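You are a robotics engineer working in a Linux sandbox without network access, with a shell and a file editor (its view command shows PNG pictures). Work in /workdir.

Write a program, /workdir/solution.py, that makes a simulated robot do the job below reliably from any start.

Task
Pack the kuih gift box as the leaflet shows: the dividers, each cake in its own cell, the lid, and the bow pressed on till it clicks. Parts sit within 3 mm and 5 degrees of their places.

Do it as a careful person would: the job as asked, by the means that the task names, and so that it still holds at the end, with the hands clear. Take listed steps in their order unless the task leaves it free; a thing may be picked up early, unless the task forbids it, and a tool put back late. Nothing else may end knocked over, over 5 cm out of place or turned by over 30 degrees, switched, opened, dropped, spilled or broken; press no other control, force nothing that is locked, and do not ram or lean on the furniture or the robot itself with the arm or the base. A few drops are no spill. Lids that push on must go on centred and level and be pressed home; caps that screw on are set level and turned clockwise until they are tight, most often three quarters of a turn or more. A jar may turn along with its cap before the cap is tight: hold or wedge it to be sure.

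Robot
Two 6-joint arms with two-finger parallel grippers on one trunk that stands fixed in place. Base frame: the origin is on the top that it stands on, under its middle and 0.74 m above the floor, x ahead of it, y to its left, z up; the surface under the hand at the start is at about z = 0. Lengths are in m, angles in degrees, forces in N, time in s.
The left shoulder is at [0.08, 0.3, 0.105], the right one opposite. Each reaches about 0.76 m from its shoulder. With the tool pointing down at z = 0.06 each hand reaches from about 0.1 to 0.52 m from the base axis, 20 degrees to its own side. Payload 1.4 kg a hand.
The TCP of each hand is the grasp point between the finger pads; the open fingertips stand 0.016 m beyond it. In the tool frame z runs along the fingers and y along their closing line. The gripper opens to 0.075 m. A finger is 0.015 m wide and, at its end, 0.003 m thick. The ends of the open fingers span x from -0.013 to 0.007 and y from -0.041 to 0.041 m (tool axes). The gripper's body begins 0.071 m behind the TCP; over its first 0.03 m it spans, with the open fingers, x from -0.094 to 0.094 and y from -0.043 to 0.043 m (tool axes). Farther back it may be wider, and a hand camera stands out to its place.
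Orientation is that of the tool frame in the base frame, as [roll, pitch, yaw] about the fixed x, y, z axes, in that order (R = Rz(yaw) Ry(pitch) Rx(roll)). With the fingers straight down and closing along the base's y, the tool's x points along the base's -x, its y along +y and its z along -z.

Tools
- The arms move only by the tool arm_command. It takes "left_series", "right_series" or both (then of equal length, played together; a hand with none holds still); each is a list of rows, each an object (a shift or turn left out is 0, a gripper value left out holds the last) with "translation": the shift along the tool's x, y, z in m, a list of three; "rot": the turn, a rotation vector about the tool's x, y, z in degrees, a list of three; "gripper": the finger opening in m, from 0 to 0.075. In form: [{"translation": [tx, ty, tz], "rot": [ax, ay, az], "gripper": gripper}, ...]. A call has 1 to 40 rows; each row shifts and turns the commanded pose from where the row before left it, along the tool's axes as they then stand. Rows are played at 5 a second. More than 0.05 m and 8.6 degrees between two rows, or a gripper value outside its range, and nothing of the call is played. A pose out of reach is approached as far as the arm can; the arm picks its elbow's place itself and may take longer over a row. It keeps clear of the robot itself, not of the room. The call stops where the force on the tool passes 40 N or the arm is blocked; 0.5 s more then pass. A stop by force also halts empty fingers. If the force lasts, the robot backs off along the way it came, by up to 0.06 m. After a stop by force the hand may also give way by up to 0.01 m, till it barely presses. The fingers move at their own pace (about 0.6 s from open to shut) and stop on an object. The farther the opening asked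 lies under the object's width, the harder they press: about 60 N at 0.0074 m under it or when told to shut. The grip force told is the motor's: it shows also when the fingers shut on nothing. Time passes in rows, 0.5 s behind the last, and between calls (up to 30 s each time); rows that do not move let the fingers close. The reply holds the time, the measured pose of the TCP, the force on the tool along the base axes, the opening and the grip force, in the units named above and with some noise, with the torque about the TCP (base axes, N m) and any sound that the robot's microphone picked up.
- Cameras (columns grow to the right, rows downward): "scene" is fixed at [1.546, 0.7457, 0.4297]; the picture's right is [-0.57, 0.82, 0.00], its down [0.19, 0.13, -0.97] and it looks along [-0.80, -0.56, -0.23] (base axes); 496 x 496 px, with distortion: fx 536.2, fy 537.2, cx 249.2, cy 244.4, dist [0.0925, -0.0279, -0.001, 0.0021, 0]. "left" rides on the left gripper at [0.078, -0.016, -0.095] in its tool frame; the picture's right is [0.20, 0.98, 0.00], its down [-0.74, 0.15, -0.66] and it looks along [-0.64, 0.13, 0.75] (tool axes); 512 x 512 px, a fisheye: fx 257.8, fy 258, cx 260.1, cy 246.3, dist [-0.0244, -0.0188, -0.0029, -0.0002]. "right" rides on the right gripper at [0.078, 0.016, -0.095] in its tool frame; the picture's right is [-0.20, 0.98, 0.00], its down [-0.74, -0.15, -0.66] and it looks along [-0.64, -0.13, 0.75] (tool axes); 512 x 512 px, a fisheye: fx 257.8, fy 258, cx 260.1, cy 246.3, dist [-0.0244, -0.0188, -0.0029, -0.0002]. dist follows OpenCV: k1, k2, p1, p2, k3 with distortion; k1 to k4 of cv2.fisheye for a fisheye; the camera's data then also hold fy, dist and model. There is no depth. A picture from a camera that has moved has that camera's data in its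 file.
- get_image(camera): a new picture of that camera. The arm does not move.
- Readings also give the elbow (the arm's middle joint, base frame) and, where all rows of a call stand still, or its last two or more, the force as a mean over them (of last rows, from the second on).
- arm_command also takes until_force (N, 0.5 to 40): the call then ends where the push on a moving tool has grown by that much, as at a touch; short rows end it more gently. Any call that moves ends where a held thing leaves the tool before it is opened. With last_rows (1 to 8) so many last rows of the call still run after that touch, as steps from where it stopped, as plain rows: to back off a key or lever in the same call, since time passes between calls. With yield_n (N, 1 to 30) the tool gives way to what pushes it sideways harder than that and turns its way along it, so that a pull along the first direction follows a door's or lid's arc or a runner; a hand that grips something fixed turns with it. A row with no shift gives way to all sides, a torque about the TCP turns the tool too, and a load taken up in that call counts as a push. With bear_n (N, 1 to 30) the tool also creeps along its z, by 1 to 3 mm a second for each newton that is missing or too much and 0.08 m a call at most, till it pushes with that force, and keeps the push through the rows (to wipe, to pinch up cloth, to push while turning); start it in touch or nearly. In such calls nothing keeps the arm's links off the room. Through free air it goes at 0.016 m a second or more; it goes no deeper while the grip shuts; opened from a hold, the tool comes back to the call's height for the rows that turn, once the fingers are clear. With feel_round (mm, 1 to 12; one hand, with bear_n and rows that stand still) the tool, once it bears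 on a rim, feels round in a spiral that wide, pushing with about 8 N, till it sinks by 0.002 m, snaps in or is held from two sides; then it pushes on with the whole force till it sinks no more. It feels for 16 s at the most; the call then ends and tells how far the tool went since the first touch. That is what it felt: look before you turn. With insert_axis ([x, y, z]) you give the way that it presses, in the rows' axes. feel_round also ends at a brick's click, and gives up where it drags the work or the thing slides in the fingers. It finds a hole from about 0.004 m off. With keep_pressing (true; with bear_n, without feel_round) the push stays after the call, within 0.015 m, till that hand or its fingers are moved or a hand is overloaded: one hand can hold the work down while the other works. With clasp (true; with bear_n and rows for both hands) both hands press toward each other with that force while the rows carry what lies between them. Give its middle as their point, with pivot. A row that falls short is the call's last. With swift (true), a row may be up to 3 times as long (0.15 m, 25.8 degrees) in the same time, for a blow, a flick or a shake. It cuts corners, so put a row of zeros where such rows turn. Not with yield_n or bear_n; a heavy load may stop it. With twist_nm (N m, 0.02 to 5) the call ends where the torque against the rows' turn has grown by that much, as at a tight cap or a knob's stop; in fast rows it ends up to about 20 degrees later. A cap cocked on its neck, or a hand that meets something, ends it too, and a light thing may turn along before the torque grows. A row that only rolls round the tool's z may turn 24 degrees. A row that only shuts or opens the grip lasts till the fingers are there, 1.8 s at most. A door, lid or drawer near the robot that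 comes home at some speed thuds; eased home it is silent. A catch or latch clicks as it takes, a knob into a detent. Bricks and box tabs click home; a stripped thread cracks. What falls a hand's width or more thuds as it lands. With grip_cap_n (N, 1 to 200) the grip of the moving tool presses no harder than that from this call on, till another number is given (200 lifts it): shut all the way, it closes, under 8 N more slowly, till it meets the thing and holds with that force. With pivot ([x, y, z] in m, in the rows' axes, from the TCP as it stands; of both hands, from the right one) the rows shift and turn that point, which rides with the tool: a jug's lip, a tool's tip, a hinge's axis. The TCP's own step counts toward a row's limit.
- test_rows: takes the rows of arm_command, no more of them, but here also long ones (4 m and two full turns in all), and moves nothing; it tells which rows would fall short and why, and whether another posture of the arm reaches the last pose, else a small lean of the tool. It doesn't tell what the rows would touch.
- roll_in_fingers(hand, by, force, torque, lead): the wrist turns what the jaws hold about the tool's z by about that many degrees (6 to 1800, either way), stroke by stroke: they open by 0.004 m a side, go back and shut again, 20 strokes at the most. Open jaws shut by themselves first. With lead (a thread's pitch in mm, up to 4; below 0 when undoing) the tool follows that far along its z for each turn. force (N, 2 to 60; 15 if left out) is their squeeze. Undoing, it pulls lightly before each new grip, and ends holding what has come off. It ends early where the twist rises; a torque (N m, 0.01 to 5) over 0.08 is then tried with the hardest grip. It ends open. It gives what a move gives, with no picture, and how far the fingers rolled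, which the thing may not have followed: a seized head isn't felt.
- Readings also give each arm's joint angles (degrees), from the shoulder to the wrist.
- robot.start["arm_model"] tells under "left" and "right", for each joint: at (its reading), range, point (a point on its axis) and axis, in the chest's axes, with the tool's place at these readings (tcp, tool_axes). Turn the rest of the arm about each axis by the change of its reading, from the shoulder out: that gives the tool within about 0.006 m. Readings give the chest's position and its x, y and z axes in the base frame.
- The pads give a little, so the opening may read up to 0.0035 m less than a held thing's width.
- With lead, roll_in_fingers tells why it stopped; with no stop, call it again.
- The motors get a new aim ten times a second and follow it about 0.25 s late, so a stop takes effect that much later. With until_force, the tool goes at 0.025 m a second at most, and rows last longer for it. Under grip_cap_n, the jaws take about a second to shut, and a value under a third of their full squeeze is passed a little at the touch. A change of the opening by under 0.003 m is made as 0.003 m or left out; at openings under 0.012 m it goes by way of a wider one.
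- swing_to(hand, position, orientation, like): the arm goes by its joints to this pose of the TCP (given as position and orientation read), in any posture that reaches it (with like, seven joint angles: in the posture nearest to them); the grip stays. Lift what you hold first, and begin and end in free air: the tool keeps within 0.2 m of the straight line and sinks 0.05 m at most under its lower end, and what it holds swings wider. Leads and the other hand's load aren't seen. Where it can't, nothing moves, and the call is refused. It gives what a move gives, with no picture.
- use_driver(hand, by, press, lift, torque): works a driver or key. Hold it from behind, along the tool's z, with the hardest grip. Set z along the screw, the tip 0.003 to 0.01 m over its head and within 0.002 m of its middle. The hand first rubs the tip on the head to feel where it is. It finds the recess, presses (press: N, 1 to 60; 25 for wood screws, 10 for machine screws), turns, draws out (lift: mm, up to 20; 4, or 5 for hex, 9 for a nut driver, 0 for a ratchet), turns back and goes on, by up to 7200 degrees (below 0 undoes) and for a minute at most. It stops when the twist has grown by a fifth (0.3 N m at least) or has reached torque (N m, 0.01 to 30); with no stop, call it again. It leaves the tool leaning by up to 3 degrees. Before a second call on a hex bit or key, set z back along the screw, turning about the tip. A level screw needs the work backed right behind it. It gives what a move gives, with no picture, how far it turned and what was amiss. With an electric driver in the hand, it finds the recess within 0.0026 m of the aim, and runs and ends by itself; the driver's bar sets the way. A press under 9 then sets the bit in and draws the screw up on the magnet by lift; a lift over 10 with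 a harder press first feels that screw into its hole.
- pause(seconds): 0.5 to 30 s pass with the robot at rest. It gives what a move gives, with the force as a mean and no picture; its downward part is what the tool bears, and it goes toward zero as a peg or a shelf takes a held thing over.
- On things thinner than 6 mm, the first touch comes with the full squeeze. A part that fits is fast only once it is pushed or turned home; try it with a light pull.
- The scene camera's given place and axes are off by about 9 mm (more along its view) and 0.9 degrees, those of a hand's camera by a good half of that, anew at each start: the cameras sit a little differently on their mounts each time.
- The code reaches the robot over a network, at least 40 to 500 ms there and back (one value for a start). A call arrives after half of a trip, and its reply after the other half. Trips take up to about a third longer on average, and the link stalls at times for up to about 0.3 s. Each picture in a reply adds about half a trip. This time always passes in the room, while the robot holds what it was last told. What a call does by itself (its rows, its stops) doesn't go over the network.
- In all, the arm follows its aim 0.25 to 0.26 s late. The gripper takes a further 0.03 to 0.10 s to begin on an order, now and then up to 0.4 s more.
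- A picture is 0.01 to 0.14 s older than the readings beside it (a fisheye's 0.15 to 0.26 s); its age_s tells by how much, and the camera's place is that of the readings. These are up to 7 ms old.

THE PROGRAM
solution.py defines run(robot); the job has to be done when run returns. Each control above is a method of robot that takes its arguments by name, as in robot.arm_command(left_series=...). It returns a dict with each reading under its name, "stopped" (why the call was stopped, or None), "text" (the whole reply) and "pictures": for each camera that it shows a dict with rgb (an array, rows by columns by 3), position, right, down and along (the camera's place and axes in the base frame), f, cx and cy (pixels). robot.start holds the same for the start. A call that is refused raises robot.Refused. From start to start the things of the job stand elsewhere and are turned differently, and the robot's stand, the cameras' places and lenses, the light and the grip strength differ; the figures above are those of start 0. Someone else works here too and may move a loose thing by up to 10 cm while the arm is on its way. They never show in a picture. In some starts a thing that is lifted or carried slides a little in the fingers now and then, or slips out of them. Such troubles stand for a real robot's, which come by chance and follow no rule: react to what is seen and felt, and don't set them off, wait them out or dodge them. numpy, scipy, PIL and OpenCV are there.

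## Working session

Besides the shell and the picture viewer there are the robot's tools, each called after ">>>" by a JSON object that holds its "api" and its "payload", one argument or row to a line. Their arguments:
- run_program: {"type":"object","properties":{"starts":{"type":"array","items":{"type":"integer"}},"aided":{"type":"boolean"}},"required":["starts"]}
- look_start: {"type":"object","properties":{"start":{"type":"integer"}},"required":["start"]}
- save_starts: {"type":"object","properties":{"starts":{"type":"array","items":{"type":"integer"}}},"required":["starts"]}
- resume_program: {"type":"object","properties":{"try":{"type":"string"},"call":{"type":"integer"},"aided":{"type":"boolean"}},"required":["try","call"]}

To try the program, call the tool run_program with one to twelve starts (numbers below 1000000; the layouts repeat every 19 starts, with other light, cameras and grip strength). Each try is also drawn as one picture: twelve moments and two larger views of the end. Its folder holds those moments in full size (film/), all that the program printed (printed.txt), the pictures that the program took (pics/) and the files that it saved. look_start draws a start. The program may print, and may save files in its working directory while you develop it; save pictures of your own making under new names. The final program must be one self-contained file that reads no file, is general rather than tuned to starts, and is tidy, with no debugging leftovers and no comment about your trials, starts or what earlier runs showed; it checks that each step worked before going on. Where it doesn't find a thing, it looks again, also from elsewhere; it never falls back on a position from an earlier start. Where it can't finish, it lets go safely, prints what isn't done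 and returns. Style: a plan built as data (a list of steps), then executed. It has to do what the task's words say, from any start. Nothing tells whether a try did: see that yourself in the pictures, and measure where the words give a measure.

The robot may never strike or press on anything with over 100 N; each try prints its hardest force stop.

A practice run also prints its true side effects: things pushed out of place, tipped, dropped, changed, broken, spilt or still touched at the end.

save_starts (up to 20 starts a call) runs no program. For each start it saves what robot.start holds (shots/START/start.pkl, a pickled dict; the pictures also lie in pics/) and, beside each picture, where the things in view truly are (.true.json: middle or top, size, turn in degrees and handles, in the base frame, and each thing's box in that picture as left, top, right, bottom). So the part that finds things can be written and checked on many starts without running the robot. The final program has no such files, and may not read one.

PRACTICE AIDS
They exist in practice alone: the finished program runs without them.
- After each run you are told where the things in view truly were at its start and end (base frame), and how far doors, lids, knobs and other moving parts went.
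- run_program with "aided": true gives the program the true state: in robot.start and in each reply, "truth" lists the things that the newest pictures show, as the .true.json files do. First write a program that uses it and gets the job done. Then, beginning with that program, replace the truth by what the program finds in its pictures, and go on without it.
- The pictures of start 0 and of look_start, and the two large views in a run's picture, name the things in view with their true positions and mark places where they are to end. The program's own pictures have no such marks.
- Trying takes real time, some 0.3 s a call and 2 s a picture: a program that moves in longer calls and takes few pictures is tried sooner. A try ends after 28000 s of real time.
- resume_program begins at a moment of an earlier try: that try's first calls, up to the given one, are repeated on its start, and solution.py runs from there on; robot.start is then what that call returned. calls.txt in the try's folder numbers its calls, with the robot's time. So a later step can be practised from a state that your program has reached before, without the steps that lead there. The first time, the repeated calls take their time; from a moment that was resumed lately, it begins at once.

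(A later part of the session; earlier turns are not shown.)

```bash
cd /workdir/dev; cat src/g_world.py src/h_moves.py
```

```text
# ---------------------------------------------------------------- the table

STOCK = ['box', 'tray', 'rack', 'leaflet', 'lid', 'bow', 'red cake'] + 2 * [
    'yellow divider', 'white divider', 'pink cake', 'yellow cake', 'blue cake', 'green cake']
CELL = 6 * MM
GRID = np.stack(np.meshgrid(np.arange(-.05, 1.05, CELL), np.arange(-.75, .75, CELL), indexing='ij'), -1)
ROUGH = spread(15, 15, .5, .1, .1, 12)          # how well a thing's pose is known when it is first spotted
ASKEW = spread(3, 3, 3, 3, 3, 3)
IN_SLOTS = spread(.4, 1.5, 3, 1, 2, 1)
SNUG = spread(.3, .3, .3, .1, .1, .3)


class World:
    """Both arms, and everything on the table as far as it is known."""

    def __init__(self, robot):
        self.robot, self.belief = robot, Belief()
        self.arms = [Arm(robot, self.belief, side) for side in ('left', 'right')]
        self.things = [Thing(self.belief, kind) for kind in STOCK]
        self.box, self.tray, self.rack, self.leaflet, self.lid, self.bow = self.things[:6]
        self.probe = Node(self.belief, None, np.eye(4), ROUGH)
        self.bare = np.zeros(GRID.shape[:2], bool)
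        self.looks = 0

    def found(self, *but):
        return [thing for thing in self.things if thing.found and thing not in but]

    def other(self, arm):
        return self.arms[arm is self.arms[0]]

    def look(self, arm, *wanted):
        """Takes a picture with this hand, follows the things that are known and seeks those that are not.

        Tells whether the wanted things were all seen in it.
        """
        arm.take(self.robot.get_image(camera=arm.side)['pictures'][arm.side], arm.held is None)
        self.looks += 1
        self.mask_robot(arm)
        if arm.held:
            arm.held.squeeze(arm.opening)
        eye = arm.camera.pose[:3, 3]
        things = [thing for thing in self.things if not self.covered(thing)]
        for thing in sorted(things, key=lambda t: (t is not self.box, -t.shape.radius / norm(t.pose[:3, 3] - eye))):
            if thing.found:
                self.track(arm, thing, thing in wanted)
        for thing in things:
            if not thing.found:
                self.seek(arm, thing, .64)
            elif (thing.missed or thing in wanted and thing.merit < .8) and thing.parent is None:
                self.seek(arm, thing, max(.72, thing.merit + .06))
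        self.chart(arm)
        return all(thing.seen == self.looks for thing in wanted)

    def mask_robot(self, arm):
        view, seen_from, other = arm.view, inv(arm.camera.pose), self.other(arm)
        view.cover(TRUNK, seen_from)
        for *centre, radius in carry(seen_from, other.balls(other.q)):
            size = np.arcsin(min((radius + .012) / norm(centre), 1)) * view.focus[0] * 1.15
            cv2.circle(view.clear, view.project(np.array(centre)).round().astype(int).tolist(), int(size), 0, -1)

    def judge(self, arm, node, shape, others, slack):
        """Matches a shape near a node's pose, and rates the match by its edges and its tints."""
        match = arm.match(node, shape, others, slack)
        pose = inv(arm.camera.pose) @ node.pose @ twist(match.offset)
        match.area, match.agrees = arm.view.agreement(shape, pose, arm.scene(others))
        match.merit = min((match.share + min(match.agrees, .9)) / 2, match.share + .17) * (match.length > 60)
        return match

    def blur(self, thing):
        return BLUR * (8 if thing in (self.tray, self.rack, self.leaflet) else 1)

    def covered(self, thing):
        return self.lid.parent is self.box and self.box in (thing, thing.parent) and thing not in (self.lid, self.bow)

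    def holder(self, thing):
        return next((arm for arm in self.arms if arm.held is thing), None)

    def slack(self, thing):
        """How far a thing may have moved unnoticed, by where it is."""
        if self.holder(thing):
            return thing.play()
        return dict(divider=IN_SLOTS, lid=ASKEW, bow=ASKEW).get(thing.family, NUDGE) if thing.parent is self.box else NUDGE

    def track(self, arm, thing, wanted):
        """Refines a thing's pose if the picture shows it, and marks it as missed if it should but does not."""
        slack = self.slack(thing)
        match = self.judge(arm, thing, thing.shape, self.found(thing), slack / 3)
        believed = best = thing.local
        for sunk in (0, .009, .018) if self.holder(thing) else (0,):
            if wanted and match.merit < (.65 if sunk else .8):
                thing.local = believed @ shift(z=-sunk)
                wide = self.judge(arm, thing, thing.shape, self.found(thing), 2.5 * slack)
                if wide.merit > max(match.merit + .1, .72) and wide.length > .6 * match.length:
                    match, best = wide, thing.local
                    self.belief.loosen(thing, 2.5 * slack)
        thing.local = best
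        thing.merit = match.merit
        if match.merit > .62 or match.share > .45 + 30 / (match.length + 1):
            arm.accept(thing, match, self.blur(thing), slack)
            thing.missed, thing.seen = False, self.looks
        elif match.area > 400 and match.length > 90 and match.merit < .45 or match.area > 150 and match.agrees < .25:
            thing.missed = thing is not self.leaflet

    def unexplained(self, arm, thing, others):
        """The pixels that show neither the robot nor a known thing that could be taken for this one."""
        view, clear = arm.view, arm.view.clear
        view.clear = clear.copy()
        for known in others:
            if not known.missed and known not in (self.box, self.lid) and (known is not self.tray or 'cake' not in thing.kind):
                view.cover(known.shape, inv(arm.camera.pose) @ known.pose, 2)
        free, view.clear = view.clear, clear
        return free

    def places(self, step):
        places = GRID[::step, ::step].reshape(-1, 2)
        if self.leaflet.found:
            places = places[(places - self.leaflet.pose[:2, 3]) @ self.leaflet.pose[:2, 0] > -.25]
        return places

    def seek(self, arm, thing, least):
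        """Looks for a thing anywhere in the picture, and takes the best match with more than the least merit."""
        kind = 'full rack' if thing is self.rack else thing.kind
        if 'divider' in kind and not self.rack.found or 'cake' in kind and not self.tray.found:
            return
        others = [other for other in self.found(thing) if other.parent is not thing]
        shape, look, best = SHAPES[kind], LOOKS[kind], None
        places = self.places(3 if thing is self.leaflet else 2 if thing in (self.box, self.tray) else 1)
        for pose, score in arm.view.spot(look, arm.camera.pose, self.unexplained(arm, thing, others), places, 4):
            if norm(pose[:3, 3] - arm.camera.pose[:3, 3]) > .8 or thing is self.leaflet and score < .68:
                continue
            for turn in [0] if look[0] or kind in ('bow', 'red cake') else [0, 30, 60]:
                guess = pose @ flat(0, 0, turn * DEG, self.level(kind, pose))
                self.probe.put(None, guess, ROUGH)
                match = self.judge(arm, self.probe, shape, others, SNUG)
                fit = guess @ twist(match.offset)
                if DEBUG and kind in DEBUG:
                    print('   seek', kind, fit[:2, 3].round(2), 'sc %.2f sh %.2f len %d area %d agr %.2f' % (score, match.share, match.length, match.area, match.agrees))
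                if match.merit > least and not any(twin.kind == kind and norm((twin.pose - fit)[:3, 3]) < .015 for twin in others):
                    least, best = match.merit, (guess, match)
            if least > .88:
                break
        if best:
            known, yaw = thing.found, yaw_of(thing.pose)
            thing.put(None, best[0], ROUGH)
            arm.accept(thing, best[1], self.blur(thing))
            if known:
                thing.relabel(np.round((yaw - yaw_of(thing.pose)) / thing.period) * thing.period)
            thing.found, thing.missed, thing.seen, thing.merit = True, False, self.looks, least
            if thing is self.rack and not known:
                self.fill_rack()

    def fill_rack(self):
        for kind, y in SLOTS:
            divider = next(thing for thing in self.things if thing.kind == kind and not thing.found)
            divider.put(self.rack, self.rack.pose @ shift(0, y * MM, 6 * MM), spread(2, .5, .3, .5, .1, .3))
            divider.found = True

    def level(self, kind, pose):
        """The height of what a thing of this kind stands on at this place."""
        for holder, height in ((self.tray, 4 * MM), (self.box, FLOOR)):
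            if holder.found and holder.kind != kind and (abs((inv(holder.pose) @ pose)[:2, 3]) < holder.shape.high[0]).all():
                return height
        return 0.

    def chart(self, arm):
        """Notes the spots of the table that this picture shows to be bare."""
        if any(thing.seen == self.looks for thing in self.things):
            points = apply(inv(arm.camera.pose), np.insert(GRID, 2, 0, -1))
            bare = cv2.erode(arm.view.tints['table'] * arm.view.clear, np.ones((5, 5)))
            self.bare |= (arm.view.sample(bare, arm.view.project(points)) > .8) & (norm(points) < .7)

    @staticmethod
    def cells(points):
        """Where points lie on the grid, as pixels."""
        return ((points[..., :2] - GRID[0, 0]) / CELL)[..., ::-1]

    def floor_plan(self, *but):
        """For each spot of the grid, how far it is from the table's edge and from the things on it."""
        table, taken = self.bare.astype(np.uint8), np.zeros(self.bare.shape, np.uint8)
        for thing in self.found():
            for corners in thing.bulk.corners:
                hull = cv2.convexHull(self.cells(apply(thing.pose, corners)).round().astype(np.int32))
                cv2.fillConvexPoly(table, hull, int(thing is not self.leaflet))
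                if thing not in but and thing.parent not in but:
                    cv2.fillConvexPoly(taken, hull, 1)
        table = cv2.morphologyEx(table, cv2.MORPH_CLOSE, np.ones((15, 15)))
        taken[TRUNK.gap(np.eye(4), np.insert(GRID, [2, 2], .02, -1)[..., None, :]) < 0] = 1
        return cv2.distanceTransform(table * (1 - taken), cv2.DIST_L2, 5) * CELL - CELL
# ---------------------------------------------------------------- getting about

def leaning(tilt):
    """The tool pointing down and ahead along x, tilted by so many degrees from upright."""
    return about(1, np.pi - np.asarray(tilt) * DEG)


def raised(poses, up, back=0.):
    return shift(z=up) @ poses @ shift(z=-back)


def stance(arm, heading, out, up, tilt):
    """The posture with the TCP at this heading (degrees), distance and height from the arm's base."""
    return arm.chain.joints(frame(arm.chain.base) @ about(2, np.asarray(heading) * DEG) @ shift(out, 0, up) @ leaning(tilt))


TUCKED = (.2, .32, 45)
# Where each hand looks from when things are sought: heading toward the other arm, distance, height, tilt.
LOOKOUTS = [(0, .22, .32, 45), (35, .28, .25, 22), (65, .27, .25, 22), (35, .3, .32, 50), (-10, .28, .25, 22)]
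FAR_LOOKOUTS = [(heading, out, up, tilt) for out, up, tilt in ((.45, .2, 40), (.3, .17, 10), (.56, .16, 45))
                for heading in (20, 45, -5, 70, -30, 90)]
TRAVEL = np.array([.45, .35, .3, .2, .15, .1])      # roughly how far each joint carries the hand (m a radian)


class Mover(World):
    """Moves the arms so that they keep clear of everything."""

    def __init__(self, robot):
        super().__init__(robot)
        self.dice = np.random.default_rng(1)

    def room(self, arm, q, opening=None, but=(), load=None, alone=False):
        """The least gap between the arm in each posture, with its load, and anything else."""
        balls, other = arm.balls(q, opening), self.other(arm)
        hand, own = balls[..., :-9, :], balls[..., -9:-6, :]
        balls = np.delete(balls, -9, -2)
        if load is not None:
            balls = np.concatenate([carry(arm.flange.pose_at(q) @ load[1], load[0].bulk.balls), balls], -2)
        theirs = other.balls(other.q)[np.r_[0, 1, -25:0]]
        gaps = [(balls[..., 2] - balls[..., 3]).min(-1), TRUNK.gap(np.eye(4), np.delete(balls, [-8, -7], -2))]
        for some, more, spare in [(hand, own, .01)] + [(balls[..., ::2, :], theirs, .05)] * (not alone):
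            apart = norm(some[..., :, None, :3] - more[..., None, :, :3]) - some[..., 3:] - more[..., None, :, 3]
            gaps.append(apart.min((-1, -2)) - spare)
        for thing in self.found(arm.held, *but):
            gaps.append(thing.bulk.gap(thing.pose, balls) - .008 * (thing is self.leaflet))
        return np.min(gaps, 0)

    def route(self, arm, goal, margin=.014):
        """The shortest clear way to a posture over straight stretches of the joints, or None."""
        load = arm.held and (arm.held, arm.held.local)
        ends = np.array([arm.q, goal])
        tools, rooms = arm.flange.pose_at(ends), self.room(arm, ends, load=load)
        lifted = [arm.joints_for(raised(tools, up, back)) for up, back in ((.02, .02), (.04, 0), (.05, .05), (.1, .05), (.15, .15))]
        headings = np.sort(ends[:, 0]) / DEG + [-40, 40]
        drawn = stance(arm, *self.dice.uniform([headings[0], .2, .1, 10], [headings[1], .55, .35, 55], (40, 4)).T)
        drawn[:, 4:] = self.dice.random((40, 1)) * ends[self.dice.integers(2, size=40), 4:]
        stops = np.concatenate([*lifted, stance(arm, ends[:, 0] / DEG, *TUCKED), drawn])
        stops = stops[np.isfinite(arm.strain(stops))]
        stops = np.r_[ends, stops[self.room(arm, stops, load=load) > margin]]
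        lengths = norm((stops[:, None] - stops) * TRAVEL) + .03
        checked = set()
        while True:
            before = dijkstra(lengths, indices=1, return_predecessors=True)[1]
            if before[0] < 0:
                return None
            way = [0]
            while way[-1] != 1:
                way.append(before[way[-1]])
            for a, b in set(zip(way, way[1:])) - checked:
                q = np.linspace(stops[a], stops[b], int(lengths[a, b] / .012) + 2)
                away = norm(arm.flange.pose_at(q)[:, None, :3, 3] - tools[:, :3, 3])
                if (self.room(arm, q, load=load) < np.minimum((rooms - MM + .15 * away).min(1), margin)).any():
                    lengths[a, b] = lengths[b, a] = 0
                    break
                checked.add((a, b))
            else:
                return stops[way[1:]]

    def go(self, arm, goal, grip=None):
        """Travels to a posture."""
        way = self.route(arm, goal)
        if way is None:
            raise Setback('no clear way')
        for q in way:
            if arm.follow([q], .025 if arm.held else .04, free=True, grip=grip):
                raise Setback('the arm was stopped on its way')

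    def park(self, arm):
        """Tucks an arm in, turned away from the other one."""
        q = stance(arm, np.array([40, 25, 10, -5, -20, -35]) * np.sign(arm.chain.base[1]), *TUCKED)
        q = q[np.argmax(np.minimum(self.room(arm, q), .025))]
        if norm(q - arm.q) > .1:
            self.go(arm, q)

    def use(self, arm):
        """Gets the other arm out of this one's way."""
        self.park(self.other(arm))
        return arm

    def rise(self):
        """Lifts both hands from where they start, before anything is known of the table."""
        for arm in self.arms:
            arm.follow([stance(arm, arm.q[0] / DEG, *place) for place in ((.33, .2, 15), (.22, .32, 45))], .04)

    def complete(self):
        return all(thing.found and not thing.missed for thing in self.things)

    def scan(self, lookouts, done):
        """Looks from one lookout after the other until done says so."""
        for arm in self.arms:
            for k, (heading, *place) in enumerate(lookouts):
                q = stance(arm, -heading * np.sign(arm.chain.base[1]), *place)
                if done():
                    return True
                if np.isfinite(arm.strain(q)) and self.room(arm, q, .075) > .02 and self.route(arm, q) is not None:
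                    self.go(arm, q, grip=(.075, .05, .03, .015)[k % 4])
                    self.look(arm)
            self.go(arm, stance(arm, 0, *TUCKED))
        return done()

    def vantages(self, arm, point):
        """Postures from which this hand's camera has the point in free view, the best first."""
        heading = np.arctan2(*(point - arm.chain.base)[1::-1])
        turn, tilt, far = self.dice.uniform([-40, 0, .2], [40, 55, .5], (300, 3)).T
        poses = (frame(point) @ about(2, heading + turn * DEG) @ leaning(tilt)
                 @ frame(far[:, None] * [.25, 0, -.97] - arm.camera.local[:3, 3]))
        q = arm.joints_for(poses)
        cost = arm.strain(q) + 8 * far + tilt / 60 + self.dice.random(300) * .5
        best = np.argsort(cost)[:min(40, np.isfinite(cost).sum())]
        best = best[self.room(arm, q[best]) > .025]
        return [(cost[k], arm, q[k]) for k in best]

    def inspect(self, thing):
        """Looks at a thing from close by, from elsewhere if need be, and at last all over the table."""
        for _ in range(3):
            choices = [choice for arm in self.arms for choice in self.vantages(arm, thing.pose[:3, 3])[:1]]
            if choices:
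                _, arm, q = min(choices, key=lambda choice: choice[0])
                self.go(self.use(arm), q)
                if self.look(arm, thing):
                    return
        thing.missed = True
        if not any(self.scan(lookouts, lambda: not thing.missed) for lookouts in (LOOKOUTS, FAR_LOOKOUTS)):
            raise Setback(f'the {thing.kind} is nowhere to be seen')

    def survey(self):
        """Finds everything, and learns on the way how the arms and cameras truly stand."""
        self.scan(LOOKOUTS, lambda: False)
        if self.leaflet.found:
            self.scan(FAR_LOOKOUTS, lambda: all(thing.found for thing in self.things))
        missing = [thing.kind for thing in self.things if not thing.found]
        if missing:
            raise Setback('not found: ' + ', '.join(missing))
```

```bash
cd /workdir/dev; cat src/i_ways.py; cat xg.py; cat xh.py
```

```text
# ---------------------------------------------------------------- choosing grips

def pinch(x, low, tilt):
    """The tool in a thing's axes, its pads at x and its lowest point at low (mm), tilted by so many degrees."""
    rise = 9 * np.sin(abs(tilt) * DEG) + 8 * np.cos(tilt * DEG)
    return shift(x * MM, 0, (low + rise) * MM) @ leaning(tilt) @ shift(2 * MM, 0, -6 * MM)


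def fingertip(tilt):
    """The tool, tilted by so many degrees, with the end of its shut fingers at the origin."""
    return leaning(tilt) @ shift(-np.minimum(3 + np.asarray(tilt) / 3, 6.5) * MM, 0, -14.5 * MM)


class Hold:
    """The ways to grip a kind of thing: variants (tool pose, cost), each in all turns of the thing's symmetry."""

    def __init__(self, turns, variants, width, spare, force, shut=0):
        poses, costs = zip(*variants)
        self.turns = about(2, np.arange(turns) * 2 * np.pi / turns)[:, None]
        self.grasps = self.turns @ np.array(poses)
        self.costs, self.width, self.spare, self.force = np.array(costs), width * MM, spare * MM, force
        self.shut = shut * MM


def upright(low, tilts, cost=0):
    return [(pinch(0, low, tilt), cost + ((tilt - 12) / 30) ** 2) for tilt in tilts]


CAKE_TILTS = (-8, 2, 12, 20, 28, 35, 42)
DIVIDER = Hold(2, [(pinch(x, 12.5, tilt), (tilt / 50) ** 4 + max(-x - 50 + tilt / 3, 0) ** 2 / 1500)
                   for x in (-77, -70, -62, -54, -46, -8) for tilt in (0, 10, 20, 28, 35, 41, 46, 50, 53, 55)], 3, 14, 200)
HOLDS = {
    'yellow divider': DIVIDER,
    'white divider': DIVIDER,
    **{tint + ' cake': Hold(4, upright(6, CAKE_TILTS) + upright(13, CAKE_TILTS, 1.5), 32, 18, 4.5, 27)
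       for tint in ('pink', 'yellow', 'blue', 'green')},
    'red cake': Hold(24, upright(4.5, CAKE_TILTS), 35, 18, 4.5, 28.5),
    'lid': Hold(4, [(about(2, turn * DEG) @ pose, cost) for turn in range(0, 90, 15)
                    for pose, cost in upright(19.5, (0, 10, 18, 25, 32, 38, 44))], 15.6, 22, 200),
    'bow': Hold(24, upright(13, CAKE_TILTS), 45, 17, 3, 36),
    'box': Hold(4, [(shift(0, 91.5 * MM) @ about(2, turn) @ pinch(x, 23, tilt), (tilt / 45) ** 2 + abs(x) / 150)
                    for turn in (0, np.pi) for x in (-59, 0, 59) for tilt in (0, 12, 24, 36, 46)], 3, 18, 30),
}
PICK_LIFTS = ((0, 0), (.012, .003), (.028, .028))       # up and back along the tool: at the thing, above it, hovering
PUT_LIFTS = ((0, 0), (.05, 0))


@dataclass
class Way:
    """One way to do a step: the arm, the thing, the tool in the thing's axes and the thing's place in the box."""
    cost: float
    arm: Arm
    thing: Thing
    grasp: np.ndarray
    place: np.ndarray


class Planner(Mover):
    """Weighs the grips by reach and by room."""

    def __init__(self, robot):
        super().__init__(robot)
        self.packed, self.clicked, self.setbacks = {}, False, 0

    def gape(self, thing):
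        """How far the fingers open to take a thing; in a cell there is less room."""
        hold = HOLDS[thing.kind]
        return hold.width + hold.spare / (2 if thing.family == 'cake' and self.level(thing.kind, thing.pose) == FLOOR else 1)

    def efforts(self, arm, poses, lifts, opening=None, but=()):
        """The cost of having the tool at each pose and above it; room counts if an opening is given."""
        q = arm.joints_for(np.array([raised(poses, *lift) for lift in lifts]))
        cost = arm.strain(q).max(0)
        able = np.isfinite(cost)
        if opening and able.any():
            room = self.room(arm, q[:, able], opening, but, alone=True).min(0)
            cost[able] += np.where(room > MM, 3 * MM / np.maximum(room, MM), np.inf)
        return cost

    def grasps(self, thing):
        """The tool's possible poses in a thing's axes, by turn and variant; a held thing has but one variant."""
        hold = HOLDS[thing.kind]
        return hold.turns @ inv(thing.local) if self.holder(thing) else hold.grasps

    def picks(self, arm, thing, but=()):
        hold = HOLDS[thing.kind]
        if self.holder(thing):
            return np.where((np.arange(len(hold.turns))[:, None] == 0) & (arm.held is thing), 0, np.inf)
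        under = [self.rack] * ('divider' in thing.kind) + [self.tray] * ('cake' in thing.kind)
        return hold.costs + self.efforts(arm, thing.pose @ hold.grasps, PICK_LIFTS, self.gape(thing), (thing, *under, *but))

    def puts(self, arm, step, boxes, but=None):
        places = boxes @ raised(step.place, .008 * ('divider' in step.kind))
        poses = places[..., None, None, :, :] @ self.grasps(self.spares(step)[0])
        return self.efforts(arm, poses, PUT_LIFTS, but and HOLDS[step.kind].width + 5 * MM, but)

    def spares(self, step):
        """The parts that may serve for a step: the one that it has begun with, or else those not yet packed."""
        if step in self.packed:
            return [self.packed[step]]
        return [thing for thing in self.found(*self.packed.values()) if thing.kind == step.kind]

    def way(self, step, things=None):
        """The best way to do a step with the box where it stands, or None."""
        best, grasps = None, self.grasps(self.spares(step)[0])
        for arm, thing in itertools.product(self.arms, things or self.spares(step)):
            picks = self.picks(arm, thing)
            if np.isfinite(picks).any():
                puts = self.puts(arm, step, self.box.pose, (thing,))
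                costs = picks.min(0) + puts.min(0) + .3 * norm(arm.pose[:3, 3] - thing.pose[:3, 3])
                k = (costs + self.dice.random(len(costs)) * max(self.setbacks - 1, 0)).argmin()
                if costs[k] < (best.cost if best else np.inf):
                    grasp = grasps[picks[:, k].argmin(), k]
                    best = Way(costs[k], arm, thing, grasp, step.place @ grasps[puts[:, k].argmin(), k] @ inv(grasp))
        return best

    def contents(self):
        return [thing for thing in self.found() if thing.parent is self.box]

    def footing(self, plan, poses, half=97):
        """The least room round a square footprint at each pose."""
        points = np.concatenate([square(half, 0, 7), brick((-half, half), (-half, half), [0]), square(55, 0), square(18, 0, 1)])
        return View.sample(plan, self.cells(apply(poses, points * MM))).min(-1)

    def slide(self, thing, goal, plan):
        """A way for a flat thing over the table to a goal, as a stack of poses, or None."""
        start, parts = thing.pose, np.linspace(0, 1, 13)
        corners = [goal, frame(goal[:3, 3], start[:3, :3]), frame(start[:3, 3], goal[:3, :3])]
        for corner in corners:
            poses = np.r_[between(start, corner, parts), between(corner, goal, parts[1:])]
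            room = self.footing(plan, poses)
            if (room >= np.minimum(room[0] - 2 * MM, .008)).all():
                return poses

    def drag(self, poses):
        """The best arm and grip on the box's wall to lead it through these poses, or None."""
        hold, choices = HOLDS['box'], []
        grasps, inside = hold.grasps.reshape(-1, 4, 4), self.contents()
        for arm in (arm for arm in self.arms if arm.held is None):
            cost = self.picks(arm, self.box).ravel() + arm.strain(arm.joints_for(poses[:, None] @ grasps)).max(0)
            choices += [(cost[k], arm, grasps[k]) for k in np.argsort(cost)[:8] if np.isfinite(cost[k])]
        for _, arm, grasp in sorted(choices, key=lambda choice: choice[0]):
            q = arm.joints_for(np.r_[poses @ grasp, [raised(poses[-1] @ grasp, *PICK_LIFTS[-1])]])
            if np.isfinite(arm.strain(q)).all() and self.room(arm, q, .02, (self.box, *inside), alone=True).min() > 6 * MM:
                return arm, grasp

    def haul(self):
        """How best to draw the lid nearer with the fingertips on its top: the arm, its poses and the lid's, or None."""
        lid, choices = self.lid, []
        here, plan, parts = lid.local, self.floor_plan(lid), np.linspace(0, 1, 9)
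        for arm, turn, far in itertools.product(self.arms, np.arange(-45, 46, 15) * DEG, np.arange(.05, .25, .03)):
            heading = np.arctan2(*(here[:3, 3] - arm.chain.base)[1::-1])
            pull = -about(2, heading + turn)[:3, 0]
            path = frame(parts[:, None] * far * pull) @ here
            room = self.footing(plan, path)
            if (room >= np.minimum(room[0] - 2 * MM, .012)).all():
                lid.local = path[-1]
                choices.append((min(self.picks(arm, lid).min(), 20) + 20 * max(norm(path[-1, :3, 3] - arm.chain.base) - .6, 0)
                                + 3 * far + abs(turn), arm, heading, pull, path))
                lid.local = here
        for _, arm, heading, pull, path in sorted(choices, key=lambda choice: choice[0]):
            spots = path[:, :3, 3] + pull * min(.078 / abs(pull @ here[:3, :2]).max(), .1) + [0, 0, LID_TOP]
            for first, last in itertools.combinations_with_replacement((20, 30, 38, 45, 50, 55), 2):
                poses = frame(spots) @ about(2, heading) @ fingertip(last + (first - last) * parts)
                q = arm.joints_for(np.r_[poses, raised(poses[[0, -1]], *PICK_LIFTS[-1])])
                if arm.strain(q).max() < 1 and self.room(arm, q, 0, (lid,), alone=True).min() > 7 * MM:
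                    return arm, poses, path

    def poke(self, point):
        """The best arm and tool pose to press on a point from above."""
        tilts, choices = np.arange(0, 50, 5), []
        for arm in self.arms:
            poses = frame(point) @ about(2, np.arctan2(*(point - arm.chain.base)[1::-1])) @ fingertip(tilts)
            costs = self.efforts(arm, poses, ((-.01, 0), (.04, 0))) + tilts / 30 + norm(arm.pose[:3, 3] - point)
            choices.append((costs.min(), arm, poses[costs.argmin()]))
        return min(choices, key=lambda choice: choice[0])[1:]

    def ease(self, steps):
        """What these steps cost on average with the box where it stands; the first of them has to be possible."""
        total = 0
        for step in steps:
            ways = [self.way(step, [thing]) for thing in self.spares(step)]
            costs = [way.cost if way else 20 for way in ways]
            if step is steps[0] and min(costs) >= 20:
                return np.inf
            total += np.mean(costs)
        return total / len(steps)

    def stand(self, steps):
        """A better stand for the box, with its way there and the grip for it; None if it is well where it is."""
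        box, plan = self.box, self.floor_plan(self.box)
        here, now, inside = box.local, self.ease(steps), self.contents()
        if now < 2:
            return None
        spots = GRID[::4, ::4][plan[::4, ::4] > .1]
        spots = spots[norm(spots - here[:2, 3]) < .4]
        turns = np.arange(-90, 90, 15)[:, None] * DEG
        poses = flat(*spots.T, yaw_of(here) + turns).reshape(-1, 4, 4)
        poses = poses[self.footing(plan, poses) > .012]
        turned = abs(wrap(yaw_of(poses) - yaw_of(here), 2 * np.pi if inside else np.pi / 2))
        fuss = .5 + norm(poses[:, :2, 3] - here[:2, 3]) + .15 * turned
        rough = fuss.copy()
        for step in steps:
            costs = np.full((len(self.spares(step)), len(poses)), 20.)
            for arm in self.arms:
                picks = np.array([self.picks(arm, thing, (box,)).min(0) for thing in self.spares(step)])
                if np.isfinite(picks).any():
                    costs = np.minimum(costs, (picks[:, None] + self.puts(arm, step, poses).min(1)).min(-1))
            rough += costs.mean(0) / len(steps)
        best, tried = None, 0
        for k in np.argsort(rough):
            if rough[k] > now - .1 or tried > (12 if best else 80):
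                break
            if not np.isfinite(rough[k]):
                continue
            relabel = 0 if inside else np.round((yaw_of(poses[k]) - yaw_of(here)) / (np.pi / 2)) * np.pi / 2
            goal = poses[k] @ about(2, -relabel)
            path = self.slide(box, goal, plan)
            if path is None:
                continue
            tried += 1
            rough[(norm(poses[:, :2, 3] - goal[:2, 3]) < .03) & (abs(wrap(yaw_of(poses) - yaw_of(poses[k]))) < .3)] = np.inf
            box.local = poses[k]
            cost = self.ease(steps) + fuss[k]
            box.local = here
            grip = cost < now and self.drag(path)
            if grip:
                now, best = cost, (path, *grip, relabel)
        return best
import sys;sys.path.insert(0,'/workdir/dev')
from harness import *
PRE=[8,17,9,18,10,19];CAP=3;SQ=2.5
def job(W):
    cakes=[t for t in W.things if t.family=='cake'];rows=[]
    for t in W.things:t.seen=t.seen or -2
    for i,thing in enumerate(cakes):
      try:
        hold=HOLDS[thing.kind];c=[(W.picks(a,thing),a) for a in W.arms];p,arm=min(c,key=lambda x:x[0].min());grasp=hold.grasps[np.unravel_index(p.argmin(),p.shape)]
        sq=SQ+.6*('red' in thing.kind)
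        W.go(W.use(arm), arm.joints_for(raised(thing.pose @ grasp, *PICK_LIFTS[-1])), grip=hold.width + hold.spare)
        W.look(arm, thing)
        W.shift_tool(arm, raised(thing.pose @ grasp, *PICK_LIFTS[1]))
        arm.settle(thing.pose @ grasp, MM * (1 + arm.strain(arm.q)))
        dead=0;mine=[]
        for rep in range(36):
            pre=PRE[(rep+i)%len(PRE)]
            arm.send(arm.aim[None].repeat(1+(pre>12),0),grip=hold.width+pre*MM,grip_cap_n=CAP);w0=arm.opening
            r=arm.send(arm.aim[None].repeat(2,0),grip=hold.width-sq*MM,grip_cap_n=CAP)
            arm.reply=W.robot.pause(seconds=.6 if pre<12 else 1.3);arm.opening=arm.reply[arm.side+'_width'];r=r or arm.reply['stopped']
            mine.append((i,rep,pre,round((w0-hold.width)*1e3,1),round((hold.width-arm.opening)*1e3,1),arm.squeeze,int(bool(r))))
            dead=dead+1 if arm.squeeze<.35 else 0
            if dead>2:break
        arm.grip(hold.width+hold.spare,CAP)
        W.back_off(arm);rows+=mine
        print(thing.kind[:3],arm.side[0],len(mine),*([m[2:] for m in mine[-5:-1]] if dead>2 else []))
      except Setback as e:print(thing.kind,e)
    np.save('rows.npy',np.array(rows))
def run(robot):main(robot,job,resume='028_start0/ck_0.pkl')
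import sys;sys.path.insert(0,'/workdir/dev')
from harness import *
def job(W):
    cakes=[t for t in W.things if t.family=='cake'];rows=[]
    for t in W.things:t.seen=t.seen or -2
    for i,thing in enumerate(cakes[1:]):
        hold=HOLDS[thing.kind];c=[(W.picks(a,thing),a) for a in W.arms];p,arm=min(c,key=lambda x:x[0].min());grasp=hold.grasps[np.unravel_index(p.argmin(),p.shape)]
        if arm.side!='left':continue
        W.go(W.use(arm), arm.joints_for(raised(thing.pose @ grasp, *PICK_LIFTS[-1])), grip=hold.width + hold.spare)
        W.look(arm, thing)
        W.shift_tool(arm, raised(thing.pose @ grasp, *PICK_LIFTS[1]))
        arm.settle(thing.pose @ grasp, MM * (1 + arm.strain(arm.q)))
        aim=arm.aim
        for rep in range(6):
            arm.send((shift(z=.003)@aim)[None].repeat(2,0),grip=hold.width+(14+rep/2)*MM,grip_cap_n=3)
            arm.send(aim[None],grip=.0295,grip_cap_n=3);a=(arm.reply['time'],arm.opening,arm.squeeze)
            pics=[W.robot.robot.get_image(camera='left')['pictures']['left'] for _ in range(10)]
            arm.send((shift(z=.0025)@aim)[None]);b=(arm.reply['time'],arm.opening,arm.squeeze)
            rows.append((i,a,b,[p['rgb'] for p in pics],[p.get('age_s') for p in pics]))
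        arm.grip(hold.width+hold.spare,3)
        W.back_off(arm)
    pickle.dump(rows,open('rows.pkl','wb'))
def run(robot):main(robot,job,resume='028_start0/ck_0.pkl')
```

```bash
cd /workdir/dev; cat src/b_things.py src/e_eye.py; cat harness.py xf.py res.sh lg.sh
```

```text
# Colours as they look where the table has the first of them.
COLOUR = dict(table=(185, 150, 140), far=(170, 168, 152), hand=(55, 52, 50), card=(50, 47, 44), floor=(58, 55, 52),
              rib=(140, 122, 75), wood=(100, 70, 36), lemon=(165, 122, 38), white=(175, 168, 152),
              gold=(175, 130, 45), steel=(130, 122, 115), leaf=(58, 98, 35), pink=(205, 100, 135),
              yellow=(160, 115, 30), blue=(78, 98, 158), green=(74, 135, 48), red=(160, 40, 28),
              rice=(125, 122, 102), shade=(60, 55, 45), ribbon=(32, 100, 55), paper=(205, 203, 190), print=(95, 92, 82))
STUFF = list(COLOUR)

PITCH = 61 * MM            # from cell to cell of the box
FLOOR = 6 * MM             # top of the box's floor
RIM = 38 * MM
LENGTH = 179 * MM          # of a divider
HEIGHT = 22 * MM
LID_SEAT = 26 * MM         # the lid's lower edge when it is on
LID_TOP = 16 * MM
STUD_FOOT = 17.6 * MM      # where the bow rests, over the lid's lower edge


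def box_shape():
    wall = [(x, side * y, z) for side in (1, -1) for z in (3, 37.5) for x, y in ((90, 90), (92.6, 91), (91.8, 91.8))]
    ribs = [('rib', [(x, slot + side * y, z) for x in (85.2, 90)
                     for y, z in ((2.1, 6), (5, 6), (2.1, 24.8), (4.4, 29.8), (5, 29.8))])
            for slot in (-30.5, 30.5) for side in (1, -1)]
    return Shape([('floor', brick((-90, 90), (-90, 90), (0, 6)), False)] + fourfold([('card', wall)] + ribs))


def divider_shape(stuff):
    return Shape([(stuff, [(side * x, y, z) for side in (1, -1) for y in (-1.5, 1.5)
                           for x, z in ((87, 0), (89.5, 2.3), (89.5, 20.5), (88, 22))])])


def rack_shape():
    blocks = [('wood', brick((x - 8, x + 8), (y - 5, y + 5), (6, 13.5)), False) for x in (-65, 65) for y in (-48, -16, 16, 48)]
    return Shape([('wood', brick((-76.4, 76.4), (-62.8, 55.8), (0, 6)))] + blocks)


def cake_shape(*layers):
    return Shape([(stuff, slab(16, 2.1, zs)) for stuff, zs in layers])


def on_leaflet(u, v, out=0):
    """The point u mm from the leaflet's left edge and v mm up from its foot; x points out of its face."""
    return out - .485 * v, u - 214, .875 * v


STEP_PICTURES = [[(u + 102.5 * (k % 4), v - 88 * (k // 4)) for u, v in ((46, 249), (98, 237), (77, 191), (24, 207))]
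                 for k in range(7)]
PICTURES = STEP_PICTURES + [[(90, 87), (158, 72), (133, 12), (66, 32)], [(283, 12), (352, 12), (352, 81), (283, 81)]]


def leaflet_shape():
    board = [on_leaflet(*corner) for corner in brick((0, 428), (0, 303), (-3, 0))]
    return Shape([('paper', board)] + [('print', [on_leaflet(u, v, out) for u, v in picture for out in (0, .3)])
                                       for picture in PICTURES])


# A finger from its tip back: tool z, x of its back edge, and y of its inner and outer faces (mm).
FINGER = [(14, -1, .2, 2.7), (8, -10, .2, 3.8), (0, -17, .2, 5.3), (-9, -25.6, .8, 6.7), (-16, -31.7, 1.2, 8.7),
          (-28, -43, 2, 13.8), (-40, -52, 2.5, 18.7), (-49, -58, 2.5, 22.5), (-72, -75, 2.5, 24)]
FRONT = 7                  # tool x of the fingers' front faces (mm)


@functools.lru_cache(64)
def hand_shape(opening):
    """The gripper at an opening given in mm."""
    fingers = [('hand', [(x, side * (opening / 2 + y), z) for z, back, inner, outer in FINGER[i:i + 2]
                         for x, y in ((FRONT, 0), (FRONT, outer), (back, inner), (back, inner + 1))], i < 7)
               for side in (1, -1) for i in range(len(FINGER) - 1)]
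    return Shape(fingers + [('hand', brick((-90, 8), (-70, 70), (-112, -64)), False),
                            ('hand', brick((-70, -7), (-32, 32), (-220, -112)), False)])


@functools.lru_cache(64)
def hand_balls(opening, camera_y):
    """Balls (x, y, z, radius) that fill the gripper and its camera at an opening given in mm."""
    table, balls = np.array(FINGER, float)[::-1], []
    for z in (13, 8, 2, -5, -13, -23, -36, -52):
        back, outer = (np.interp(z, table[:, 0], table[:, column]) for column in (1, 3))
        for x, r in ((FRONT - outer / 2, outer / 2), ((FRONT + back) / 2, outer / 3), (back + 2, 2)):
            balls += [(x, side * (opening / 2 + r), z, r) for side in (1, -1)]
    balls += [(x, y, -88, 24) for x in (-68, -44, -20) for y in (-35, 0, 35)]
    balls += [(-44, 0, -125, 36), (-44, 0, -166, 42), (-80, 0, -166, 32)]
    balls += [(78, camera_y, -95, 16), (88, camera_y, -107, 16), (52, camera_y, -112, 11), (26, camera_y / 2, -122, 11), (4, 0, -128, 14)]
    return np.array(balls) * MM


SHAPES = {
    'box': box_shape(),
    'yellow divider': divider_shape('lemon'),
    'white divider': divider_shape('white'),
    'rack': rack_shape(),
    'leaflet': leaflet_shape(),
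    'tray': Shape([('leaf', brick((-102, 102), (-102, 102), (0, 3.3)))] + fourfold(
        [('steel', [(x, side * (x - 2), z) for side in (1, -1) for x, z in ((102, 0), (102, 4), (109, 11), (112, 10))])])),
    'pink cake': cake_shape(('pink', (0, 28))),
    'yellow cake': cake_shape(('yellow', (0, 28))),
    'blue cake': cake_shape(('blue', (0, 10)), ('rice', (10, 16)), ('blue', (16, 28))),
    'green cake': cake_shape(('rice', (0, 16)), ('green', (16, 28))),
    'red cake': Shape([('red', lathe([(15.9, 0), (17.5, 8), (16.7, 15), (13.4, 21), (5, 26)]))]),
    'lid': Shape(fourfold([('gold', [(x, side * x, z) for x in (88.8, 92.9) for side in (1, -1) for z in (16, 16.3)])])
                 + [('gold', lathe([(14.2, 16), (14.2, 17.6)])), ('gold', lathe([(7.8, 17.6), (7.8, 31.3), (6.8, 32.3)]))]),
    'bow': Shape([('ribbon', lathe([(12.3, 0), (12.3, 17.2)])),
                  ('ribbon', lathe([(18, 17.2), (22.7, 22), (22.6, 27), (17, 32), (8, 36.8)]))]),
}

SLOTS = [('yellow divider', -48), ('yellow divider', -16), ('white divider', 16), ('white divider', 48)]
SHAPES['full rack'] = Shape(SHAPES['rack'].solids + [(stuff, np.add(corners, (0, y, 6)))
                                                     for kind, y in SLOTS for stuff, corners in SHAPES[kind].solids])

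# The turn after which a thing looks the same again, where that is not a quarter turn.
PERIODS = {'yellow divider': 180, 'white divider': 180, 'rack': 360, 'leaflet': 360, 'red cake': 15, 'bow': 15}

# In its cell a cake's sides are in the shade, and its top is what shows.
TOPS = {tint + ' cake': Shape([(tint, slab(16, 2.1, (27.5, 28))), ('shade', slab(16, 2.1, (0, 27.5)), False)])
        for tint in ('pink', 'yellow', 'blue', 'green')}

# What an arm has to keep clear of, where that is more than the eye makes out.
BULKS = {
    'lid': Shape([('gold', brick((-97, 97), (-97, 97), (0, 16))), ('gold', lathe([(8, 16), (8, 32)], 8))]),
    'leaflet': Shape([('paper', [on_leaflet(u, v, 2) for u in (-4, 432) for v in (0, 307)] + brick([-195], (-216, 216), [0])),
                      ('far', brick((-400, -245), (-1500, 1500), (0, 1500)))]),
    'red cake': Shape([('red', lathe([(17.5, 0), (17.5, 26)], 8))]),
    'bow': Shape([('ribbon', lathe([(12.3, 0), (22.7, 20), (22.7, 30), (8, 37)], 8))]),
}
BULKS = SHAPES | BULKS
TRUNK = Shape([('hand', np.add(lathe([(50, 0), (50, 120)], 8), (30, 20, 0))),
               ('hand', np.add(lathe([(50, 120), (60, 900)], 8), (30, 20, 0)))]
              + [('hand', brick((0, 120), (y - 60, y + 60), (0, 90))) for y in (-300, 300)])


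def square(half, z, count=4):
    """Points spread along the sides of a square."""
    side = [(half, y, z) for y in np.linspace(-half, half, 2 * count + 1)[1::2]]
    return np.concatenate([apply(about(2, k * np.pi / 2), side) for k in range(4)])


def ring(radius, z, count=12):
    return lathe([(radius, z)], count)


def cake_look(tint):
    return 0, [(tint, True, ring(7, 22, 6)), (tint, False, ring(36, 14))]


def divider_look(tint):
    along = np.linspace(-70, 70, 8)
    return 180, [(tint, True, [(0, 0, 14)]), (tint, True, brick(along, [0], [14])),
                 (tint, False, brick(along, (-25, 25), [14])), (tint, False, brick((-115, 115), [0], [14]))]


# How each kind is first spotted: the turn after which it repeats (0: no turn is tried), and rows of
# (tint, whether these points have it, points in mm). The first row holds for any turn.
LOOKS = {
    'box': (0, [('dark', True, ring(75, 25)), ('dark', False, ring(145, 19, 24))]),
    'tray': (90, [('green', True, ring(40, 4) + ring(90, 4)), ('green', True, square(90, 4, 6)),
                  ('green', False, square(125, 8, 6))]),
    'full rack': (360, [('yellow', True, ring(30, 10)), ('yellow', True, brick((-50, -25, 0, 25, 50), (-48, -16), [20])),
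                        ('pale', True, brick((-70, -35, 0, 35, 70), (16, 48), [22])),
                        ('table', True, brick((-115, 115), (-48, 0, 48), [10]) + brick((-50, 0, 50), (-90, 90), [8]))]),
    'lid': (90, [('yellow', True, ring(3, 24, 4)), ('gilt', True, square(91, 16, 8)), ('gilt', False, square(55, 16))]),
    'leaflet': (360, [('paper', True, [(-5, 0, 25)]), ('table', True, [(25, y, 0) for y in range(-200, 201, 50)]),
                      ('paper', False, [on_leaflet(*np.mean(picture, 0)) for picture in PICTURES]),
                      ('paper', True, [on_leaflet(*np.mean(picture, 0) + (du, 0)) for picture in PICTURES
                                       for du in (-50, 50)])]),
    'bow': (0, [('ribbon', True, ring(10, 25, 6)), ('ribbon', False, ring(42, 20))]),
    'green cake': (0, [('green', True, ring(7, 28, 6)), ('pale', True, brick([17], (-8, 0, 8), (5, 9, 13))),
                       ('bright', True, ring(7, 28, 6))]),
    **{tint + ' cake': cake_look(tint) for tint in ('pink', 'yellow', 'blue', 'red')},
    'yellow divider': divider_look('yellow'),
    'white divider': divider_look('pale'),
}
# The tint of each stuff, and the share of its pixels that usually shows it.
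TINT_OF = dict(card=('dark', .7), lemon=('yellow', .9), white=('pale', .55), gold=('gilt', .55), leaf=('green', .7),
               pink=('pink', .55), yellow=('yellow', .95), blue=('blue', .9), green=('green', .9), rice=('pale', .7),
               red=('red', .85), ribbon=('ribbon', .8), paper=('pale', .95))
IN_PADS = spread(3, .4, 3, .5, 3, .5)           # how far a held thing may slide unnoticed, in the tool's axes


class Thing(Node):
    """A thing on the table. Its pose counts once it is found; it is missed while it is not seen where it was."""

    def __init__(self, belief, kind):
        super().__init__(belief, None, np.eye(4), np.zeros(6))
        self.kind, self.shape, self.bulk = kind, SHAPES[kind], BULKS[kind]
        self.found, self.missed, self.seen, self.merit = False, False, -2, 0.
        self.family = kind.split()[-1]
        self.period = PERIODS.get(kind, 90) * DEG

    def put(self, parent, pose, sigma):
        super().put(parent, pose, sigma)
        self.shape = (TOPS if isinstance(parent, Thing) and self.kind in TOPS else SHAPES)[self.kind]

    def play(self):
        """The ways in which a held thing may slide in the pads, in its own axes; the lid may also spin."""
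        return np.c_[adjoint(inv(self.local)) * IN_PADS, spread(.3, .3, .3, .1, .1, 3 * (self.kind == 'lid')) * np.eye(6)]

    def squeeze(self, opening):
        """A cake or the bow gives way between the pads."""
        if self.family in ('cake', 'bow'):
            shape = SHAPES[self.kind]
            self.shape = shape.squeezed(self.local[1, :3], np.clip(opening / 2 / shape.high[1], .5, 1))


GROUND = Shape([('table', brick((-1500, 1500), (-1500, 1500), (-10, 0)))])
WOBBLE = spread(.6, .6, .6, .15, .15, .15)      # what the arm's model leaves unexplained in a new posture
BLUR = spread(.25, .25, .25, .12, .12, .12)     # what a match gets wrong however clear the picture is
NUDGE = spread(3, 3, .3, .1, .1, 3)             # how far a resting thing may have been pushed unnoticed


class Eye:
    """One hand's tool and camera as nodes of the filter."""

    def __init__(self, belief, side, start):
        self.belief, self.side = belief, side
        self.chain = Chain(start['arm_model'][side], np.round(start['chest position'], 3))
        picture = start['pictures'][side]
        axes = np.array([picture['right'], picture['down'], picture['along']]).T
        read = self.told(start)
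        self.flange = Flange(belief, self.chain, self.chain.joints(read))
        self.tool = Node(belief, self.flange, np.eye(4), WOBBLE)
        mount = inv(read) @ frame(picture['position'], Rotation.from_matrix(axes).as_matrix())
        self.camera = Node(belief, self.tool, mount, spread(3.5, 3.5, 3.5, .5, .5, .5))
        self.opening, self.balance, self.view = start[side + '_width'], PALETTE[0], None

    def told(self, reply):
        turn = Rotation.from_euler('xyz', reply[self.side + '_orientation'], degrees=True)
        return frame(reply[self.side + '_position'], turn.as_matrix())

    def moved(self, q):
        """Takes in new motor angles: the gears' play changes sides and the unexplained error fades."""
        flange, change = self.flange, q - self.flange.q
        flange.q, flange.lash = q, np.clip(flange.lash - change[0], -flange.LASH, flange.LASH)
        keep = np.exp(-norm(change) / .6)
        self.tool.local = twist(keep * untwist(self.tool.local))
        self.belief.loosen(self.tool, WOBBLE * np.sqrt(1 - keep ** 2), keep)

    def take(self, picture, empty):
        """Makes a picture the current view; empty fingers in it tell how the camera sits."""
        self.view = View(picture, self.camera.pose, self.balance)
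        self.balance, hand = self.view.balance, hand_shape(round(self.opening / MM * 2) / 2)
        self.fingers = None
        if empty:
            self.fingers = match = self.match(self.tool, hand, [], spread(.3, .3, .3, .1, .1, .1))
            if match.share > .5:
                self.accept(self.tool, match, spread(.5, .3, .5, .5, .5, .5))
        self.view.cover(hand, inv(self.camera.local))

    def relation(self, node):
        """How a node's pose as the camera sees it depends on the filter's state."""
        return adjoint(inv(node.pose)) @ (node.jacobian() - self.camera.jacobian())

    def scene(self, things):
        seen_from = inv(self.camera.pose)
        return [(GROUND, seen_from)] + [(thing.shape, seen_from @ thing.pose) for thing in things]

    def match(self, node, shape, others, slack):
        J = self.relation(node)
        doubt = J @ self.belief.cover @ J.T + covariance(slack)
        return Match(self.view, shape, inv(self.camera.pose) @ node.pose, doubt, self.scene(others))

    def accept(self, node, match, blur=BLUR, slack=None):
        """Feeds a match to the filter. One that disagrees with it is put down to the thing having moved."""
        J, soften = self.relation(node), np.linalg.inv(np.eye(6) + match.weight * blur ** 2)
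        weight, pull = soften @ match.weight, soften @ match.pull
        doubt = J @ self.belief.cover @ J.T
        scaled = np.linalg.solve(np.eye(6) + weight @ doubt, pull)
        rest = match.offset - doubt @ scaled
        match.surprise = scaled @ doubt @ scaled + rest @ weight @ rest
        if slack is not None and match.surprise > 20:
            self.belief.loosen(node, slack)
        self.belief.fuse(J, weight, pull)
"""dev: runs a function on a Packer with logging, drawn pictures, checkpoints and a recording."""
import sys,os,time,traceback,pickle,copy;sys.path.insert(0,'/workdir/dev')
import sol,dbg,cv2,numpy as np
from sol import *
from rec import Recorder,Replay
np.set_printoptions(precision=1,suppress=True,linewidth=200)
U=spread(1,1,1,1,1,1)
LOG=[];CFG=dict(out='.',draw=True,base=0)
def log(*a):LOG.append(' '.join(str(x) for x in a))
def say(*a):log(*a);print(*a)
def calls(R):return CFG['base']+(len(R.log) if isinstance(R,Recorder) else R.n)
def patch(cls,name):
    def deco(f):
        old=getattr(cls,name);old=getattr(old,'orig',old)
        def new(s,*a,**k):return f(old,s,*a,**k)
        new.orig=old;setattr(cls,name,new)
    return deco
@patch(World,'look')
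def _(f,W,arm,*wanted):
    r=f(W,arm,*wanted)
    log('look',W.looks,arm.side,dbg.tracks(W,wanted) if wanted else '','MISSED '+','.join(dbg.short(t) for t in W.things if t.missed) if any(t.missed for t in W.things) else '', 'inhand %s'%(untwist(arm.held.local)/U) if arm.held else '')
    if CFG['draw']:cv2.imwrite(f"{CFG['out']}/L{W.looks:03d}.jpg",dbg.draw(W,arm,sol),[1,88])
    return r
@patch(World,'judge')
def _(f,W,arm,node,*a):
    m=f(W,arm,node,*a);node.latest=dbg.Brief(m);return m
@patch(Arm,'send')
def _(f,a,poses,grip=None,**kw):
    try:r=f(a,poses,grip,**kw);return r
    except Exception as e:r=repr(e);raise
    finally:
        if 'r' in locals():
            e=a.told(a.reply)
            ex=[x for x in a.reply['text'].split('\n') if not x.startswith(('left','right','time','chest'))]
            log(' ',calls(a.robot),'t%.0f'%a.reply['time'],a.side[0],len(poses),'p',a.pose[:3,3]*1e3,'lag',(poses[-1]-e)[:3,3]*1e3,'F',a.force,'w%.1f g%.1f'%(a.opening*1e3,a.reply[a.side+'_grip_force']),r or '',' '.join(ex)[:200])
@patch(Arm,'follow')
def _(f,a,path,stride,**kw):
    r=f(a,path,stride,**kw);g=a.chain.tool(np.array(path[-1]));e=a.chain.tool(a.q)
    LOG[-1]+=' miss %s %.1f'%((e-g)[:3,3]*1e3,sol.apart(e,g)[1]/DEG);return r
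@patch(Setback,'__init__')
def _(f,e,*a):
    f(e,*a);log('SETBACK',a[0])
class P(pickle.Pickler):
    def persistent_id(s,o):
        if isinstance(o,(Recorder,Replay)):return 'robot'
        if isinstance(o,(View,Match)):return 'none'
        if isinstance(o,Shape):return 'none'
        if isinstance(o,Step):return PLAN.index(o) if o in PLAN else None
        if isinstance(o,dict) and 'pictures' in o:return 'reply'
def ck(W,name):
    log('CK',name,calls(W.robot))
    with open(f"{CFG['out']}/ck_{name}.pkl",'wb') as f:P(f).dump((calls(W.robot),W))
def load(path,R):
    class Un(pickle.Unpickler):
        def persistent_load(s,i):return PLAN[i] if isinstance(i,int) else dict(robot=R,none=None,reply=R.start)[i]
    CFG['base'],W=Un(open(path,'rb')).load()
    for t in W.things:t.shape,t.bulk,t.family=(TOPS if t.parent is W.box and t.kind in TOPS else SHAPES)[t.kind],BULKS[t.kind],t.kind.split()[-1]
    W.setbacks=0
    for t in W.things:t.period=PERIODS.get(t.kind,90)*DEG
    for a in W.arms:a.shunned=getattr(a,'shunned',[])
    return W
def main(robot,job,out='.',resume=None):
    CFG.update(out=out,base=0);LOG.clear()
    R=robot if isinstance(robot,Replay) else Recorder(robot);W=load('/workdir/runs/'+resume,R) if resume else Packer(R);t0=time.time()
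    try:job(W)
    except Replay.End as e:print('replay ends at',e)
    except Exception:
        print(traceback.format_exc()[-(60 if 'too many' in traceback.format_exc()[-40:] else 500):])
    print('real %.0fs cpu %.0fs looks %d calls %d'%(time.time()-t0,time.process_time(),W.looks,calls(R)))
    open(out+'/log.txt','w').write('\n'.join(LOG)+'\n')
    if R is not robot:R.save();ck(W,'end')
    return W
def err(W,way):return untwist(inv(W.box.pose@way.place)@way.thing.pose)/U
@patch(Packer,'way')
def _(f,W,step,things=None):
    w=f(W,step,things)
    if things is None:log('WAY',step.kind,w and '%s %.1f tilt %.0f at %s'%(w.arm.side,w.cost,np.arccos(-w.grasp[2,2])/DEG,w.grasp[:3,3]*1e3))
    return w
@patch(Packer,'sits')
def _(f,W,step,*a):
    t=W.packed.get(step)
    if t is None or t.parent is not W.box:return f(W,step,*a)
    last=[t.pose];put=t.put
    t.put=lambda *x:(last.append(t.pose),put(*x))
    try:r=f(W,step,*a)
    finally:del t.put
    T=inv(W.seat(t,step.place))@(last[-1] if len(last)>1 else t.pose)
    log('SITS',step.kind,r,T[:3,3]*1e3,'%.1f %.1f'%(np.arccos(min(T[2,2],1))/DEG,wrap(yaw_of(T),np.pi/2)/DEG));return r
@patch(Packer,'stand')
def _(f,W,steps):
    t=time.process_time();r=f(W,steps)
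    log('STAND',len(steps),r and '%s %s %.0f -> %s %.0f rel %.0f'%(r[1].side,r[0][0,:2,3]*1e3,yaw_of(r[0][0])/DEG,r[0][-1,:2,3]*1e3,yaw_of(r[0][-1])/DEG,r[3]/DEG),'%.0fs'%(time.process_time()-t));return r
def steps(W,ks):
    for k in ks:ck(W,k);W.do(PLAN,k)
import sys;sys.path.insert(0,'/workdir/dev')
from harness import *
def job(W):
    try:W.rise();W.persist(W.survey);steps(W,range(15));print('ALL DONE')
    except Setback as e:print('GAVE UP',e);ck(W,'fail')
    W.let_go()
def run(robot):main(robot,job)
#!/bin/bash
# res.sh RUN k0 [k1]: builds a solution that resumes at step k0
cd /workdir/dev; sed "s/RUN/$1/; s/K0/$2/g; s/K1/${3:-15}/" xr.py > /tmp/xr.py; python3 build.py /tmp/xr.py; grep "CK $2 " ../runs/$1/log.txt
#!/bin/bash
# lg.sh RUN from-pattern n : compact log
sed 's/ miss.*//; s/stopped in row \([0-9]*\) ([a-z ]*): the held thing left the tool.*/LEFT@\1/; s/; the commanded pose.*//; s/lag \[[^]]*\] //; s/  */ /g; s/\[ /[/g' ../runs/$1/log.txt | grep -A${3:-30} -m1 -- "$2" | cut -c1-${W:-150}
```

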